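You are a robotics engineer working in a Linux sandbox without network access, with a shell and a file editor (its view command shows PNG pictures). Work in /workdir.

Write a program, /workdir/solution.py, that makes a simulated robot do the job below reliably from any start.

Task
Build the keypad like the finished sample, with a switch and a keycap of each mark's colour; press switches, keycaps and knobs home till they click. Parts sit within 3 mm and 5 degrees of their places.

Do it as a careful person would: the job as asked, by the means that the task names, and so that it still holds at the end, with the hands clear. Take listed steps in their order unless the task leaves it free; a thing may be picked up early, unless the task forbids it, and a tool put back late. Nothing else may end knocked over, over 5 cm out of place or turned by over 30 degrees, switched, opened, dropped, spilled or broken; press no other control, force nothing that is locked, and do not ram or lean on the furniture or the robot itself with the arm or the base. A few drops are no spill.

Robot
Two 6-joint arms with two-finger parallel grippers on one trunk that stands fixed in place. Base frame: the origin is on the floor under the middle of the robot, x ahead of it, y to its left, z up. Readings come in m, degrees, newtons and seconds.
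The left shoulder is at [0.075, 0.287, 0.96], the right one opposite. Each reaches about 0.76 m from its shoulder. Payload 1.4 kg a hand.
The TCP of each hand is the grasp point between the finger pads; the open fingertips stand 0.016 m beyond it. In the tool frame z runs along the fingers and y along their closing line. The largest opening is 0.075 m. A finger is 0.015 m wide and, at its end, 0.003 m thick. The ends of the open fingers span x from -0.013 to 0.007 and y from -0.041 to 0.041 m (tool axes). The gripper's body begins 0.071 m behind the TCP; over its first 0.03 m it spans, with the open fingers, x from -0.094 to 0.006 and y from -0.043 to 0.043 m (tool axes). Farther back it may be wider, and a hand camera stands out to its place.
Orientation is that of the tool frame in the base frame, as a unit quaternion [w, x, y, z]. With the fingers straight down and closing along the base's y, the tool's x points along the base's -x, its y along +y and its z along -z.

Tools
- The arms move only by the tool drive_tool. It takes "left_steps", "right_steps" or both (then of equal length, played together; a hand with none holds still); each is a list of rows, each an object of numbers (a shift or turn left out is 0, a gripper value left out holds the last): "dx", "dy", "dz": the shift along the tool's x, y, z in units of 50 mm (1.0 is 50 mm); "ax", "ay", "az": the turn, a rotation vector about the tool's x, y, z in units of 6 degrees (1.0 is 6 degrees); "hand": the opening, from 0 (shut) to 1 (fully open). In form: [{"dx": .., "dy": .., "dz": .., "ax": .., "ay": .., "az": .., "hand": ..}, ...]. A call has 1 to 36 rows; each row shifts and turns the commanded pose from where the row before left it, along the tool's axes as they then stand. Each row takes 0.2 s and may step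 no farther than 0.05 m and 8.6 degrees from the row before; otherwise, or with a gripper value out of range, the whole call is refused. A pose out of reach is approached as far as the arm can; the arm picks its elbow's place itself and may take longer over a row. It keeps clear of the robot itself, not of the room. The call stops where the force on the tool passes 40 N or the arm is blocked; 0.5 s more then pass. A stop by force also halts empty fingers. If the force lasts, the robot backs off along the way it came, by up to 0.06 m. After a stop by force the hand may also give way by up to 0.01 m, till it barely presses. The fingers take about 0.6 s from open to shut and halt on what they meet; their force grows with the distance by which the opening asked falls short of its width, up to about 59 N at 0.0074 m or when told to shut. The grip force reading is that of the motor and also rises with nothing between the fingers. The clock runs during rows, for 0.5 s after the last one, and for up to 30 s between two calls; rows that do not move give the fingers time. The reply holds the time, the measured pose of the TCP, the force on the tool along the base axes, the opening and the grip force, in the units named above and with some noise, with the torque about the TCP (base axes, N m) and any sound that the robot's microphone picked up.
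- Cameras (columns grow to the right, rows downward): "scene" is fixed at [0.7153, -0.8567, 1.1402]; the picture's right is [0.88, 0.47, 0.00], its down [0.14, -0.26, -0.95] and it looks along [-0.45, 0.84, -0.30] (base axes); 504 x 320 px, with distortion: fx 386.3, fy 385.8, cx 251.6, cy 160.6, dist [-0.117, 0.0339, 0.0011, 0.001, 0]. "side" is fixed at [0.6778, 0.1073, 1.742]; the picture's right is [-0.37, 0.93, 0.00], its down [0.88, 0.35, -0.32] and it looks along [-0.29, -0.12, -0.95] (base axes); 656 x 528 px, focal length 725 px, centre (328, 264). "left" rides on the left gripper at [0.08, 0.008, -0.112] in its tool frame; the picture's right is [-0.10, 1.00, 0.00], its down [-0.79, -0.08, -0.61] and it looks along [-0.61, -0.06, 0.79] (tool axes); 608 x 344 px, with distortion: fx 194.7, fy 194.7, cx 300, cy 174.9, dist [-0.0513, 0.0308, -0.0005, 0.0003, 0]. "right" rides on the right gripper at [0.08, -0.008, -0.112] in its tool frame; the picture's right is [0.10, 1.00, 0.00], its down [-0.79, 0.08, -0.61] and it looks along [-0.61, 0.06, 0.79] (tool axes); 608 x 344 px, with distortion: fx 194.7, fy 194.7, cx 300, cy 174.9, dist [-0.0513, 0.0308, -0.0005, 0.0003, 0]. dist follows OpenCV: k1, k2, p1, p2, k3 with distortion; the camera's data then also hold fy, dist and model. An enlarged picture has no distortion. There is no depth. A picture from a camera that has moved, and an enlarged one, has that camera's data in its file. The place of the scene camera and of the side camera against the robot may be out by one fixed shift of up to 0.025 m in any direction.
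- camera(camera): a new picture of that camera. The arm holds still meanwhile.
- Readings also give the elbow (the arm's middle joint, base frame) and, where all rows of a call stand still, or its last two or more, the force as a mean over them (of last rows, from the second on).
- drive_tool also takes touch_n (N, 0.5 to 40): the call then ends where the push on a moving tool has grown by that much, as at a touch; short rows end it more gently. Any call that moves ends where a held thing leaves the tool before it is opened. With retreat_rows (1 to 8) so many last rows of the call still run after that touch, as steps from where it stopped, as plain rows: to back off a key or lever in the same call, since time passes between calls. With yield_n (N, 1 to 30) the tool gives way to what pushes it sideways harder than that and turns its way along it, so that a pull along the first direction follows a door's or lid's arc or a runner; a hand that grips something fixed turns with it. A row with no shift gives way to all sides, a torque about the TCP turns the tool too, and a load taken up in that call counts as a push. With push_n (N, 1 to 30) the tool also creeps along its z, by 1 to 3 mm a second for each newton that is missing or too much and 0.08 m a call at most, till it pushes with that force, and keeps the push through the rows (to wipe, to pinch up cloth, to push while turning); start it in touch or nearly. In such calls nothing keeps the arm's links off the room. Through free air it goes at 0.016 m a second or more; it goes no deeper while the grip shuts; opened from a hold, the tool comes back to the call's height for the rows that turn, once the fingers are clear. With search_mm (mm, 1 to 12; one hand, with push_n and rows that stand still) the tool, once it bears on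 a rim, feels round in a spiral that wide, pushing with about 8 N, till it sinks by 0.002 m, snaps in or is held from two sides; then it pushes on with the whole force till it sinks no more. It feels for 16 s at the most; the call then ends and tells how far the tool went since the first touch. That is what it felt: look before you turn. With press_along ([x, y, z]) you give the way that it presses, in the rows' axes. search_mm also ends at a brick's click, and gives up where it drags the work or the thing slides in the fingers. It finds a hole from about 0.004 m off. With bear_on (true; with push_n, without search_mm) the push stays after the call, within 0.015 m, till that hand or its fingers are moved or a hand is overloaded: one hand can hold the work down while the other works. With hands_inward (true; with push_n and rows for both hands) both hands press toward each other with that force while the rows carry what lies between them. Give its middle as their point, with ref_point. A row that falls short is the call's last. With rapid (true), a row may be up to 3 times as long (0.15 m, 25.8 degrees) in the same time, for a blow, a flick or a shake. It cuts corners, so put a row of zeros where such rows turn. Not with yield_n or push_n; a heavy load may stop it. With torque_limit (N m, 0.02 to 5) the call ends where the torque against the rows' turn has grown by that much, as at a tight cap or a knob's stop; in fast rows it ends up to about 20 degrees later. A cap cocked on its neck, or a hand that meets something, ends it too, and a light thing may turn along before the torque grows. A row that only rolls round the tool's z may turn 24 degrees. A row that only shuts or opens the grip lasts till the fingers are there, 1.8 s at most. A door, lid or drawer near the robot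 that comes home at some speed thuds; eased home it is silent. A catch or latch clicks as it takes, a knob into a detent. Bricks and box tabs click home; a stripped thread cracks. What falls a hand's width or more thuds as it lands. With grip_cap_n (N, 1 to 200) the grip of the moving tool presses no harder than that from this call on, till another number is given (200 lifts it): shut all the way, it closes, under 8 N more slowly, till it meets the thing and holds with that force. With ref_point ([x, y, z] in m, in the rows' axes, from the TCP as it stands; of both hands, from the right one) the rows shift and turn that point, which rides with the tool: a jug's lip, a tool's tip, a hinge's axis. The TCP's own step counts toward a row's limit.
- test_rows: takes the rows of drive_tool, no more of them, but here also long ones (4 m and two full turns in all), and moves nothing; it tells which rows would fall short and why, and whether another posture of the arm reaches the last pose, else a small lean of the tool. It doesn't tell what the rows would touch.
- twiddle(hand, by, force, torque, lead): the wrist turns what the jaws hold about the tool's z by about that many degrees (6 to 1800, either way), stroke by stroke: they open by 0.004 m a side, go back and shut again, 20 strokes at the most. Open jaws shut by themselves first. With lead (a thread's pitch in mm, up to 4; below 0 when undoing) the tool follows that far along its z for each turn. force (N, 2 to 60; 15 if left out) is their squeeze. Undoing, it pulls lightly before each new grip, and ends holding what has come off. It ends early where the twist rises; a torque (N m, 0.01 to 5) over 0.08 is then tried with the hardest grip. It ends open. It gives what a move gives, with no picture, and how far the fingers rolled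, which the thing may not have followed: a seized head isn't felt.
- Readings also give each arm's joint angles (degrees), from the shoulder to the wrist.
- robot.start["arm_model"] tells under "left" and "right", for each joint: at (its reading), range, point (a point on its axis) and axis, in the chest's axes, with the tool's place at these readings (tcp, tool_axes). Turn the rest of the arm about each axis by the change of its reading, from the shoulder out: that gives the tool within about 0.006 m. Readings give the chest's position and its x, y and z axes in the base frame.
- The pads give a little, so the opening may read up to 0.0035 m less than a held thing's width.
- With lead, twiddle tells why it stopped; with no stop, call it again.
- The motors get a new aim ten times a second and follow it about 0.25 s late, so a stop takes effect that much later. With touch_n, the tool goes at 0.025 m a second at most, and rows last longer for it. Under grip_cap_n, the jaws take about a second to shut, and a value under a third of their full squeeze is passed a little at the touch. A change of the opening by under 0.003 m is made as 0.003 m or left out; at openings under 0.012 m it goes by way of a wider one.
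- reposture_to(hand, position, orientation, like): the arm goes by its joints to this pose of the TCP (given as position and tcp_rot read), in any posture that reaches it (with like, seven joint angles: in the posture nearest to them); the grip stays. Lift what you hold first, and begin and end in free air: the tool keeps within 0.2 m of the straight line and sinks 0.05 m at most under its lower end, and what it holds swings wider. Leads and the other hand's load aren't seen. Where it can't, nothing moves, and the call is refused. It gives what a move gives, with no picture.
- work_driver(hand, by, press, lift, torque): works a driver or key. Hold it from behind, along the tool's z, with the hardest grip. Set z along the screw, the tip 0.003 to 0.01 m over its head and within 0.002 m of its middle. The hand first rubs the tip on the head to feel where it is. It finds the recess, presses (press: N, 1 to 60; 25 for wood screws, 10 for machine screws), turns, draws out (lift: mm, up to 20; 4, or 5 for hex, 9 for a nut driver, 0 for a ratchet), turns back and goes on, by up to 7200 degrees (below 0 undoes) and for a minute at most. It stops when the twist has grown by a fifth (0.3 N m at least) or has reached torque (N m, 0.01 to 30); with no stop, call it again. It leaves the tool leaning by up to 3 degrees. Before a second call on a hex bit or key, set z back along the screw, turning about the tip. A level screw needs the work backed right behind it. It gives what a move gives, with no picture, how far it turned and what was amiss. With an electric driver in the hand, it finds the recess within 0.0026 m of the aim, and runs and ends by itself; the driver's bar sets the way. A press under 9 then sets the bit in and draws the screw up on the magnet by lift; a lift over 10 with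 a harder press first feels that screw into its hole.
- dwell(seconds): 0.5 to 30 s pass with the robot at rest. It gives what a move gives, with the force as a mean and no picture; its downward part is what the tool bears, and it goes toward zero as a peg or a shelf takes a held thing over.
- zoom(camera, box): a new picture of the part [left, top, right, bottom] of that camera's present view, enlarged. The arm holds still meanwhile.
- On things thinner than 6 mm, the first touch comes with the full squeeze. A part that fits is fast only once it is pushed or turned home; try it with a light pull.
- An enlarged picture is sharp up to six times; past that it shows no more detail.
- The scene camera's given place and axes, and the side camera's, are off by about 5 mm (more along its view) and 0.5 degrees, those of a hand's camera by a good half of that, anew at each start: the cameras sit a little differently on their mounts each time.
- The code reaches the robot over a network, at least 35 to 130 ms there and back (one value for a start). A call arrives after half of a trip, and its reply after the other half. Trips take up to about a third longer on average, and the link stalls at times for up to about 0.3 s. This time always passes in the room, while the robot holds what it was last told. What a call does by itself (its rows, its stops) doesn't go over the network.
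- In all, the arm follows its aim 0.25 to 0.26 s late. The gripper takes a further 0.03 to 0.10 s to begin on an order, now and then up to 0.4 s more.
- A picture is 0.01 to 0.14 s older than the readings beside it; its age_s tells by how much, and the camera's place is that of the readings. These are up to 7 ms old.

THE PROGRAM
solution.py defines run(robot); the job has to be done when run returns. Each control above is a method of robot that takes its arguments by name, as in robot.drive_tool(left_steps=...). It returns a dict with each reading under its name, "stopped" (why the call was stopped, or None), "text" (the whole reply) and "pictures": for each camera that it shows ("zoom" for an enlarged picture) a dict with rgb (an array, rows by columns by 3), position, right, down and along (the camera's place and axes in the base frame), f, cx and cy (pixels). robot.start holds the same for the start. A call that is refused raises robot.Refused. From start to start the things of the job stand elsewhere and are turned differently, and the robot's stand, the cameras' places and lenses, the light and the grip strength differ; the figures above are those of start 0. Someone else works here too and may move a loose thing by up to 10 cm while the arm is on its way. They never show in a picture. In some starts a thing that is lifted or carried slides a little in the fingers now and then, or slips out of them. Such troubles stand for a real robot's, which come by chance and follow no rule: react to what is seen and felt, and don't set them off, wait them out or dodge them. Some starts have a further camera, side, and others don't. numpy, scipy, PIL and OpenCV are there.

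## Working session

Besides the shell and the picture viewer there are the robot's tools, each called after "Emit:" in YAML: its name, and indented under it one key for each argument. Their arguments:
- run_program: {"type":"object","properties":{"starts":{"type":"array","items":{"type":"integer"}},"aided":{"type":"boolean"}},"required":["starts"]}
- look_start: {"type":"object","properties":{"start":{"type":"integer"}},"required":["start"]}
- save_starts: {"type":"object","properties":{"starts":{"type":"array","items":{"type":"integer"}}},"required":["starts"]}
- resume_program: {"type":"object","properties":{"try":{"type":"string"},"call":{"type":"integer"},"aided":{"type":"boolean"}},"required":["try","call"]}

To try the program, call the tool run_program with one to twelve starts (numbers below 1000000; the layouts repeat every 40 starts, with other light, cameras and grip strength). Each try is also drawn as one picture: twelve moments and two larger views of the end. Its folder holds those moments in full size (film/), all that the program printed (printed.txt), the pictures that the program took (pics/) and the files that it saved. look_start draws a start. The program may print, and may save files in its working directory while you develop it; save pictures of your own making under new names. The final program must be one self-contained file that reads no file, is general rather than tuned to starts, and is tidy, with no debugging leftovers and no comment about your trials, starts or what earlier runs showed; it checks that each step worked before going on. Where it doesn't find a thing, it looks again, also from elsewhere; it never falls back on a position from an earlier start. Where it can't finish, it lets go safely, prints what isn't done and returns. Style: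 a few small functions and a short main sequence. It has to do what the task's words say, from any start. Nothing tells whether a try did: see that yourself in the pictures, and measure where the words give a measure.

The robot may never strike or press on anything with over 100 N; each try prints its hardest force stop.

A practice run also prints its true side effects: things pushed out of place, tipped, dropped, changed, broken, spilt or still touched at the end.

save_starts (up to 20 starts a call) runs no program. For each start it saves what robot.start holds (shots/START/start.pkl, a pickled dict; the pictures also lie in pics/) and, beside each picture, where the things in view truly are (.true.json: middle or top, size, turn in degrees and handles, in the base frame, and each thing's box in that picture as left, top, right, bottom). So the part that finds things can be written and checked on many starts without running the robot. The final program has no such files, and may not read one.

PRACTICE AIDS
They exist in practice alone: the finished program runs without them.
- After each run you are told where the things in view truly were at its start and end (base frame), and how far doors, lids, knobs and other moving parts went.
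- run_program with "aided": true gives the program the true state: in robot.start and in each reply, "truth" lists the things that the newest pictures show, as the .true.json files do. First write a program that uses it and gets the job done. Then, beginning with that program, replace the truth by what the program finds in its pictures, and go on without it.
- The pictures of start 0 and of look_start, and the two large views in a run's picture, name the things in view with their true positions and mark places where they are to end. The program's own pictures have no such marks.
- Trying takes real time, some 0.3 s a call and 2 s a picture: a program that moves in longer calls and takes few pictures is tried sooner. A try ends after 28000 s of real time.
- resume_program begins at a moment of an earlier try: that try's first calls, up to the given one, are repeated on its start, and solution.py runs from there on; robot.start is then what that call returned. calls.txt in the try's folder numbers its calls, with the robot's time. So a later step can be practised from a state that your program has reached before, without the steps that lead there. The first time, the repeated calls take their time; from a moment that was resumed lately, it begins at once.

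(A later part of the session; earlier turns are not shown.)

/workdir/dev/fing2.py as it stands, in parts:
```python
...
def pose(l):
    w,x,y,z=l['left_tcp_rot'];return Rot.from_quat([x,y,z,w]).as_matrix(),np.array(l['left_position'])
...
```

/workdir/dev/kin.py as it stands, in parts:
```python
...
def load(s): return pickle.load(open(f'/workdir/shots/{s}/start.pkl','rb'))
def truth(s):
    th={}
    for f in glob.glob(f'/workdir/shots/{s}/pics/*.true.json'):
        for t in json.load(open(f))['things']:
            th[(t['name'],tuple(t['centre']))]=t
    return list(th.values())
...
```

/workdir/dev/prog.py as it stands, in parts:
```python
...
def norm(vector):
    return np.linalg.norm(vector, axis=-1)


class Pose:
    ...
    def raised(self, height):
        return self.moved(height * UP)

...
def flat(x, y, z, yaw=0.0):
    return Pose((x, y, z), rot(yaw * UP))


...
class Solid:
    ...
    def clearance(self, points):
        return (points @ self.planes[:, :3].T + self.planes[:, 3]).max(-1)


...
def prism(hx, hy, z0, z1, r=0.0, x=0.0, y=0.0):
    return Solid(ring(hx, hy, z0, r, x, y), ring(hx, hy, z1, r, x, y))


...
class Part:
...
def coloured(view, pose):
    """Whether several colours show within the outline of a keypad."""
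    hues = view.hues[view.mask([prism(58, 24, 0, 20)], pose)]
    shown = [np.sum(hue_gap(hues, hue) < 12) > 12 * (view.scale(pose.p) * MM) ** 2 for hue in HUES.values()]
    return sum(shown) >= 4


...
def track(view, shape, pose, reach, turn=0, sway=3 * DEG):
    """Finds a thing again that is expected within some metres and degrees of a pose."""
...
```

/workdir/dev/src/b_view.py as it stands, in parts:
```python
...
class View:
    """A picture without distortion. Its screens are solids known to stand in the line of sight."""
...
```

```bash
cd /workdir/dev; cat > lay.py <<'EOF'
import numpy as np,kin,prog as P,pickle,os,cv2
from scipy.spatial.transform import Rotation
def view(p): return P.View(p,P.Pose(p['position'],Rotation.from_matrix(np.array([p['right'],p['down'],p['along']]).T).as_matrix()))
if not os.path.exists('/workdir/dev/samples2.pkl'):
    S={}
    for s in range(40):
        v=view(kin.load(s)['pictures']['side']);c=[t for t in kin.truth(s) if t['name']=='keypad case'][0]['centre']
        best=[]
        for x in (.37,.42,.47,.52,.57):
            for y in (.16,.21,.26,.31,.36):
                if np.hypot(x-c[0],y-c[1])<.1: continue
                p,q=P.track(v,P.SAMPLE,P.flat(x+.003,y,.752,-np.pi/2),.02)
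                best.append((q*P.coloured(v,p),x,y))
        S[s]=max(best)
    pickle.dump(S,open('/workdir/dev/samples2.pkl','wb'))
S=pickle.load(open('/workdir/dev/samples2.pkl','rb'))
KINDS={'switch':P.SWITCH,'keycap':P.KEYCAP,'bezel':P.BEZEL,'knob':P.KNOB}
def things(s):
    out=[]
    for t in kin.truth(s):
        w=t['name'].split();pose=P.flat(*t['centre'][:2],P.TABLE,t['yaw']*P.DEG)
        if w[-1]=='case': case=pose.raised(.002)
        else: out.append(P.Part(KINDS[w[-1]],'white' if w[-1]=='bezel' else w[0],pose,1.))
    return case,P.flat(S[s][1],S[s][2],.752,-np.pi/2),out
if __name__=='__main__':
    for s in range(40):
        case,sample,parts=things(s);xy=np.array([p.pose.p[:2] for p in parts])-sample.p[:2]
        print(s,np.round(S[s],2),xy.min(0).round(2),xy.max(0).round(2),end=' | ' if s%2==0 else '\n')
EOF
python3 lay.py
```

```text
0 [0.55 0.57 0.21] [-0.17 -0.49] [0.05 0.12] | 1 [0.65 0.52 0.31] [-0.16 -0.47] [0.08 0.09]
2 [0.76 0.52 0.31] [-0.17 -0.52] [0.08 0.04] | 3 [0.63 0.52 0.21] [-0.18 -0.5 ] [0.09 0.1 ]
4 [0.61 0.52 0.21] [-0.16 -0.51] [0.05 0.11] | 5 [0.77 0.52 0.16] [-0.18 -0.47] [0.04 0.08]
6 [0.86 0.52 0.21] [-0.16 -0.46] [0.07 0.06] | 7 [0.9  0.57 0.26] [-0.19 -0.49] [0.07 0.1 ]
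8 [0.51 0.47 0.36] [-0.17 -0.47] [-0.    0.09] | 9 [0.86 0.47 0.36] [-0.17 -0.49] [0.1  0.15]
10 [0.92 0.42 0.26] [-0.18 -0.5 ] [0.06 0.13] | 11 [0.8  0.57 0.31] [-0.16 -0.5 ] [0.07 0.04]
12 [0.51 0.52 0.31] [-0.13 -0.52] [0.07 0.09] | 13 [0.83 0.52 0.21] [-0.18 -0.51] [0.07 0.1 ]
14 [0.82 0.57 0.16] [-0.17 -0.49] [0.08 0.06] | 15 [0.8  0.57 0.16] [-0.17 -0.49] [0.06 0.13]
16 [0.55 0.47 0.26] [-0.16 -0.52] [0.08 0.08] | 17 [0.82 0.52 0.36] [-0.17 -0.47] [0.09 0.09]
18 [0.68 0.57 0.26] [-0.23 -0.54] [-0.02 -0.01] | 19 [0.75 0.52 0.36] [-0.15 -0.5 ] [0.06 0.09]
20 [0.82 0.57 0.26] [-0.18 -0.52] [0.06 0.03] | 21 [0.6  0.47 0.21] [-0.17 -0.52] [0.05 0.07]
22 [0.78 0.47 0.21] [-0.12 -0.51] [0.17 0.13] | 23 [0.6  0.57 0.31] [-0.17 -0.5 ] [0.08 0.03]
24 [0.62 0.52 0.31] [-0.15 -0.49] [0.05 0.07] | 25 [0.81 0.52 0.31] [-0.17 -0.49] [0.06 0.13]
26 [0.73 0.47 0.21] [-0.17 -0.45] [0.06 0.04] | 27 [0.94 0.47 0.36] [-0.17 -0.44] [0.05 0.07]
28 [0.83 0.47 0.26] [-0.17 -0.5 ] [0.07 0.11] | 29 [0.81 0.52 0.31] [-0.17 -0.5 ] [0.07 0.15]
30 [0.   0.57 0.36] [-0.34 -0.53] [-0.08  0.  ] | 31 [0.84 0.57 0.21] [-0.19 -0.53] [0.08 0.08]
32 [0.   0.57 0.36] [-0.32 -0.6 ] [-0.07 -0.1 ] | 33 [0.6  0.57 0.31] [-0.19 -0.51] [0.08 0.1 ]
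34 [0.88 0.47 0.31] [-0.18 -0.43] [0.07 0.09] | 35 [0.83 0.47 0.21] [-0.17 -0.51] [0.05 0.06]
36 [0.63 0.42 0.31] [-0.18 -0.53] [ 0.06 -0.03] | 37 [0.85 0.52 0.21] [-0.17 -0.46] [0.06 0.04]
38 [0.76 0.47 0.16] [-0.18 -0.52] [0.06 0.11] | 39 [0.83 0.57 0.31] [-0.19 -0.52] [0.06 0.12]
```

```bash
cd /workdir/dev; python3 - <<'EOF'
import pickle
S=pickle.load(open('samples2.pkl','rb'));S[18]=(1,.52,.21);S[22]=(1,.52,.21);S[30]=(1,.42,.31);S[32]=(1,.42,.26);pickle.dump(S,open('samples2.pkl','wb'))
EOF
cat > spot1.py <<'EOF'
from lay import *
from scipy.spatial import ConvexHull
for s in range(40):
    case,sample,parts=things(s)
    bz=[p for p in parts if p.kind is P.BEZEL][0];sm=np.array([p.pose.p for p in parts if p.kind is not P.BEZEL])
    pts=np.vstack([sm]+[q@np.array([(x,y,0) for x in(-.093,.093) for y in(-.024,.024)]) for q in (case,sample,bz.pose)])
    lo,hi=pts.min(0)[:2],pts.max(0)[:2]
    xs,ys=np.meshgrid(np.arange(.25,.62,.01),np.arange(-.35,.5,.01));C=np.c_[xs.ravel(),ys.ravel()]
    rim=np.array([(x,y) for x in np.linspace(-.093,.093,9) for y in(-.024,.024)])
    res={}
    for yaw in range(0,180,15):
        R=P.rot(yaw*P.DEG*P.UP)[:2,:2];F=C[:,None]+rim@R.T
        ok=np.all((F>lo-.005)&(F<hi+.005),axis=(1,2))
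        F3=np.dstack([F,np.full(F.shape[:2],.755)])
        ok&=P.prism(100,55,-2,42).at(sample).clearance(F3).min(1)>.01
        ok&=P.box(P.BEZEL).at(bz.pose).clearance(F3).min(1)>.02
        L=np.abs((sm[None,:,:2]-C[:,None])@R)-(.093,.024);n=(L.max(2)<.028).sum(1)
        r=np.min([np.max([P.norm(C+R[:,0]*x-B[:2]) for x in(-.076,.076)],axis=0) for B in P.BASES.values()],axis=0)
        for k in range(4):
            m=ok&(n<=k)
            if m.any():
                i=np.argmin(np.where(m,r,9))
                if r[i]<res.get(k,(9,))[0]: res[k]=(r[i],C[i],yaw)
    r0=min(max(P.norm((case@(x,0,0)-B)[:2]) for x in(-.076,.076)) for B in P.BASES.values())
    print(s,f'{r0:.2f} ->',*[f'{res[k][0]:.2f}' if k in res else '--' for k in range(4)],end=' | ' if s%4<3 else '\n')
EOF
python3 spot1.py
```

```text
0 0.60 -> 0.58 0.56 0.39 0.39 | 1 0.62 -> 0.57 0.49 0.33 0.33 | 2 0.59 -> 0.56 0.48 0.37 0.33 | 3 0.57 -> 0.53 0.45 0.35 0.35
4 0.56 -> 0.48 0.46 0.41 0.37 | 5 0.54 -> 0.49 0.39 0.35 0.35 | 6 0.57 -> 0.52 0.46 0.45 0.42 | 7 0.61 -> 0.40 0.38 0.37 0.37
8 0.59 -> 0.51 0.48 0.47 0.32 | 9 0.54 -> 0.48 0.45 0.44 0.29 | 10 0.50 -> 0.49 0.22 0.22 0.22 | 11 0.59 -> 0.57 0.55 0.38 0.38
12 0.55 -> 0.53 0.47 0.47 0.35 | 13 0.58 -> 0.46 0.44 0.44 0.44 | 14 0.65 -> 0.61 0.46 0.46 0.42 | 15 0.59 -> 0.58 0.41 0.40 0.38
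16 0.54 -> 0.52 0.44 0.29 0.29 | 17 0.50 -> 0.49 0.48 0.33 0.33 | 18 0.55 -> 0.47 0.45 0.42 0.42 | 19 0.53 -> 0.49 0.48 0.46 0.45
20 0.61 -> 0.57 0.57 0.38 0.38 | 21 0.54 -> 0.41 0.40 0.39 0.32 | 22 0.57 -> 0.54 0.34 0.34 0.34 | 23 0.55 -> 0.54 0.52 0.52 0.41
24 0.56 -> 0.54 0.50 0.50 0.50 | 25 0.59 -> 0.54 0.49 0.38 0.36 | 26 0.54 -> 0.52 0.45 0.41 0.41 | 27 0.52 -> 0.51 0.49 0.43 0.43
28 0.56 -> 0.53 0.47 0.29 0.28 | 29 0.53 -> 0.50 0.38 0.36 0.32 | 30 0.42 -> 0.40 0.36 0.35 0.35 | 31 0.65 -> 0.38 0.38 0.38 0.38
32 0.51 -> 0.47 0.38 0.37 0.26 | 33 0.60 -> 0.54 0.36 0.36 0.36 | 34 0.52 -> 0.49 0.27 0.26 0.26 | 35 0.51 -> 0.45 0.41 0.34 0.31
36 0.52 -> 0.21 0.21 0.21 0.21 | 37 0.58 -> 0.59 0.46 0.46 0.40 | 38 0.49 -> 0.49 0.35 0.34 0.32 | 39 0.58 -> 0.57 0.43 0.36 0.36
```

```bash
cd /workdir/runs; grep -n "== blue keycap" 024_start31/log.txt | head -2; awk '/== blue keycap/{f=1} f' 024_start31/log.txt | cut -c1-135 | head -48; echo ......; awk '/== yellow keycap/{f=1} f' 024_start31/log.txt | cut -c1-135 | head -14;  echo ......; awk '/== brass knob/{f=1} f' 024_start14/log.txt | cut -c1-135 | grep -v "scan v" | head -30
```

```text
393:== blue keycap t=1081.4 real 688
414:== blue keycap t=1135.5 real 726
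== blue keycap t=1081.4 real 688
  plan right cost 10.4 tilt 36 pickhead 74 target <[-9.5  0.  20.4] [ 0.  0. 90.]>  part [ 463.8 -168.7  751. ] 0.89
  scan v222 8
  plan right cost 10.4 tilt 36 pickhead 72 target <[-9.5  0.  20.4] [ 0.  0. 90.]>  part [ 463.5 -169.4  751.3] 0.86
   take v223 q0.79 tip [-4.3  0.1 18.1] lean 0.9
   take v224 q0.73 tip [-2.4 -0.6  5.2] lean 1.0
   take v225 q0.74 tip [-1.7  1.1  4.5] lean 0.9
  gripped 15.5 lag [ 0.3  5.3 -3.4]
   see v226 W case q0.74 held q0.83 d[0.2 0.  0.6] rel <[-4.9 -8.4 34.7] [ 0.  -3.7 -0.6]> rim 4.2
   see v227  case q0.64 held q0.83 d[ 0.1 -0.1  0.6] rel <[-1.4  1.8 17.3] [-0.1 -0.1 -0.1]> rim 4.2
   see v228  case q0.63 held q0.89 d[0.2 0.  0.6] rel <[-0.9  1.1 10.4] [ 0.  -0.2  0.1]> rim 4.2
   see v229  case q0.63 held q0.89 d[ 0.1 -0.   0.6] rel <[2.8 0.8 5.6] [ 0.5 -0.8  0.1]> rim 4.2
   see v230  case q0.62 held q0.86 d[ 0.1 -0.   0.6] rel <[-0.6 -0.   3.2] [ 0.2 -0.  -0.1]> rim 4.2
   press 3.5
   see v231  case q0.63 held q0.86 d[ 0.1 -0.   0.6] rel <[-0.7 -0.   3.2] [0.3 0.1 0.2]> rim 4.2
   see v232  case q0.63 held q0.89 d[ 0.2 -0.   0.5] rel <[-0.6 -0.3  3.4] [ 0.2 -0.1  0.3]> rim 4.2
   press 3.5
   see v233  case q0.63 held q0.87 d[ 0.1 -0.   0.5] rel <[-0.6 -0.2  3.2] [ 0.2 -0.1  0.5]> rim 4.2
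  STOP stopped in row 11 (right hand): the held thing left the tool; the commanded pose is now the measured one
  heard snap
!! blue keycap: it slipped out of the fingers
== blue keycap t=1135.5 real 726
  scan v234 10
  scan v235 10
  scan v236 10
  plan right cost 75.5 tilt 44 pickhead 19 target <[-9.5  0.  20.4] [ 0.  0. 90.]>  part [647.8  22.1 744.5] 0.39
  scan v237 8
  scan v238 11
  plan right cost 52.2 tilt 44 pickhead 19 target <[-9.5  0.  20.4] [ 0.  0. 90.]>  part [646.7   6.9 746.5] 0.27
  scan v239 8
  scan v240 10
  plan right cost 44.8 tilt 44 pickhead 18 target <[-9.5  0.  20.4] [ 0.  0. 90.]>  part [645.3   8.3 746.8] 0.27
  scan v241 8
  scan v242 11
  plan right cost 67.1 tilt 44 pickhead 9 target <[-9.5  0.  20.4] [ 0.  0. 90.]>  part [643.6   8.  747.7] 0.30
  scan v243 9
  plan right cost 94.7 tilt 40 pickhead 18 target <[-9.5  0.  20.4] [ 0.  0. 90.]>  part [656.2  10.6 744.4] 0.39
  scan v244 9
  plan right cost 95.0 tilt 40 pickhead 19 target <[-9.5  0.  20.4] [ 0.  0. 90.]>  part [653.6  22.4 742.8] 0.42
  scan v245 8
  plan right cost 93.9 tilt 40 pickhead 11 target <[-9.5  0.  20.4] [ 0.  0. 90.]>  part [660.7  18.7 741.7] 0.37
  scan v246 9
!! blue keycap: it is not where it was seen
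== blue keycap t=1208.4 real 782
  plan right cost 93.9 tilt 40 pickhead 99 target <[-9.5  0.  20.4] [ 0.  0. 90.]>  part [669.8  14.3 738.4] 0.47
  scan v247 8
  scan v248 10
  plan right cost 60.9 tilt 44 pickhead 17 target <[-9.5  0.  20.4] [ 0.  0. 90.]>  part [652.9  10.6 746.1] 0.31
......
== yellow keycap t=1920.0 real 1446
  plan right cost 8.3 tilt 40 pickhead 79 target <[ 9.5  0.  20.4] [ 0.  0. 90.]>  part [ 514.9 -181.9  751. ] 0.58
  scan v350 11
  plan right cost 8.0 tilt 40 pickhead 76 target <[ 9.5  0.  20.4] [ 0.  0. 90.]>  part [ 520.1 -184.9  750.8] 0.78
  scan v351 10
  plan right cost 8.0 tilt 40 pickhead 75 target <[ 9.5  0.  20.4] [ 0.  0. 90.]>  part [ 520.4 -186.7  750.7] 0.79
  scan v352 10
  plan right cost 8.0 tilt 40 pickhead 75 target <[ 9.5  0.  20.4] [ 0.  0. 90.]>  part [ 520.3 -186.9  751.1] 0.79
  scan v353 10
  plan right cost 8.0 tilt 40 pickhead 76 target <[ 9.5  0.  20.4] [ 0.  0. 90.]>  part [ 520.2 -186.6  750.9] 0.80
  scan v354 10
  plan right cost 8.0 tilt 40 pickhead 75 target <[ 9.5  0.  20.4] [ 0.  0. 90.]>  part [ 520.1 -186.5  750.9] 0.80
  scan v355 10
  plan right cost 8.0 tilt 40 pickhead 75 target <[ 9.5  0.  20.4] [ 0.  0. 90.]>  part [ 520.  -186.9  751.3] 0.77
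......
== brass knob t=2501.6 real 1844
  plan right cost 11.2 tilt 44 pickhead 0 target <[-76.   0.  22.] [  -0.   -0. -165.]>  part [457.8 -75.4 750.2] 0.72
  plan right cost 11.2 tilt 44 pickhead -0 target <[-76.   0.  22.] [  -0.   -0. -165.]>  part [457.2 -75.4 748.5] 0.72
   take v541 q0.68 tip [ 0.8  1.3 22.5] lean 0.4
   take v542 q0.66 tip [ 0.1 -0.7  6. ] lean 1.2
  gripped 18.6 lag [4.8 5.  0.6]
   see v543 W case q0.47 held q0.82 d[-0.1 -0.  -0.2] rel <[-3.1 -4.  42.3] [-1.2  5.6  0.1]> rim 11.4
   see v544  case q0.49 held q0.58 d[-0.2 -0.1 -0.2] rel <[-3.4 -1.9 30.9] [-0.2 -0.3 -0.1]> rim 11.4
   see v545  case q0.42 held q0.81 d[-0.  -0.1 -0.7] rel <[-3.   6.2 32.1] [-4.9 -2.3  0.2]> rim 11.4
!! brass knob: the case is not where it was seen
== brass knob t=2556.1 real 1886
  plan right cost 0.0 tilt 0 pickhead 18 target <[-76.   0.  22.] [ 0.  0. 90.]>  part [ 487.7 -161.8  750. ] 1.00
  plan right cost 0.0 tilt 0 pickhead -0 target <[-76.   0.  22.] [ 0.  0. 90.]>  part [ 485.8 -161.6  749.9] 0.77
   take v549 q0.70 tip [-6.9 -0.4 11.8] lean 1.7
   take v550 q0.69 tip [-4.5 -1.2  6.8] lean 1.8
   take v551 q0.66 tip [-7.2 -1.6  4.1] lean 1.9
   take v552 q0.67 tip [-5.8 -0.1  5.4] lean 1.7
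  gripped 18.9 lag [ 3.8  4.9 -0.6]
   see v553 W case q0.56 held q0.75 d[0.6 0.1 0.3] rel <[-0.4  1.6 28. ] [-1.  22.5  0.9]> rim 11.4
!! brass knob: the case is not where it was seen
== brass knob t=2661.4 real 1968
  plan right cost 0.0 tilt 0 pickhead 18 target <[-76.   0.  22.] [0. 0. 0.]>  part [ 483.  -164.1  750. ] 1.00
  plan right cost 0.0 tilt 0 pickhead -0 target <[-76.   0.  22.] [0. 0. 0.]>  part [ 454.4 -173.6  759.4] 0.48
!! brass knob: it is not where it was seen
== brass knob t=2671.4 real 1974
  plan right cost 0.3 tilt 4 pickhead 105 target <[-76.   0.  22.] [0. 0. 0.]>  part [456.7  80.  739.1] 0.41
  plan right cost 0.0 tilt 0 pickhead 14 target <[-76.   0.  22.] [0. 0. 0.]>  part [514.4  30.3 751.4] 0.41
  plan right cost 4.7 tilt 44 pickhead 29 target <[430.  30. 750.] [  0.   0. -30.]> STOP-OVER part [542.9  77.5 745.9] 0.42
  plan right cost 1.3 tilt 16 pickhead -1 target <[-76.   0.  22.] [0. 0. 0.]>  part [ 662.5 -112.9  751.7] 0.33
  plan right cost 1.3 tilt 16 pickhead 75 target <[-76.   0.  22.] [0. 0. 0.]>  part [453.3 187.8 742.3] 0.32
```

```bash
cd /workdir/dev; grep -il "short\|reach" ../runs/024_start31/*.txt; grep -i "short\|reach" ../runs/024_start31/calls.txt | head -3; ls ../runs/024_start31 | grep -v "^v" ; head -3 ../runs/024_start31/calls.txt; grep -n "text" e*.py | head -8
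```

```text
calls.txt
film
film.png
log.txt
pics
printed.txt
solution.py
1 3.0 s drive_tool
2 5.1 s drive_tool
3 5.2 s zoom
e1.py:20:    print(a.r['text'])
e13.py:3:import builtins,io,contextlib
e13.py:5:    with contextlib.redirect_stdout(io.StringIO()): return f(*a,**k)
e13.py:23:                a.drive([],rest=2,push_n=6,search_mm=4,press_along=(a.aim.R.T@-UP).tolist());e=quiet(see,a,C,seat);o+=f" search {f(e)} "+str([l for l in a.reply['text'].split('\n') if not l.startswith(('left','right','chest'))])
e8.py:23:            r=a.drive([{'dx':0}]*15,push_n=30,press_along=[float(x) for x in a.cR.T@[0,0,-1]]);st(a,'push');print(r['text'][-600:])
```

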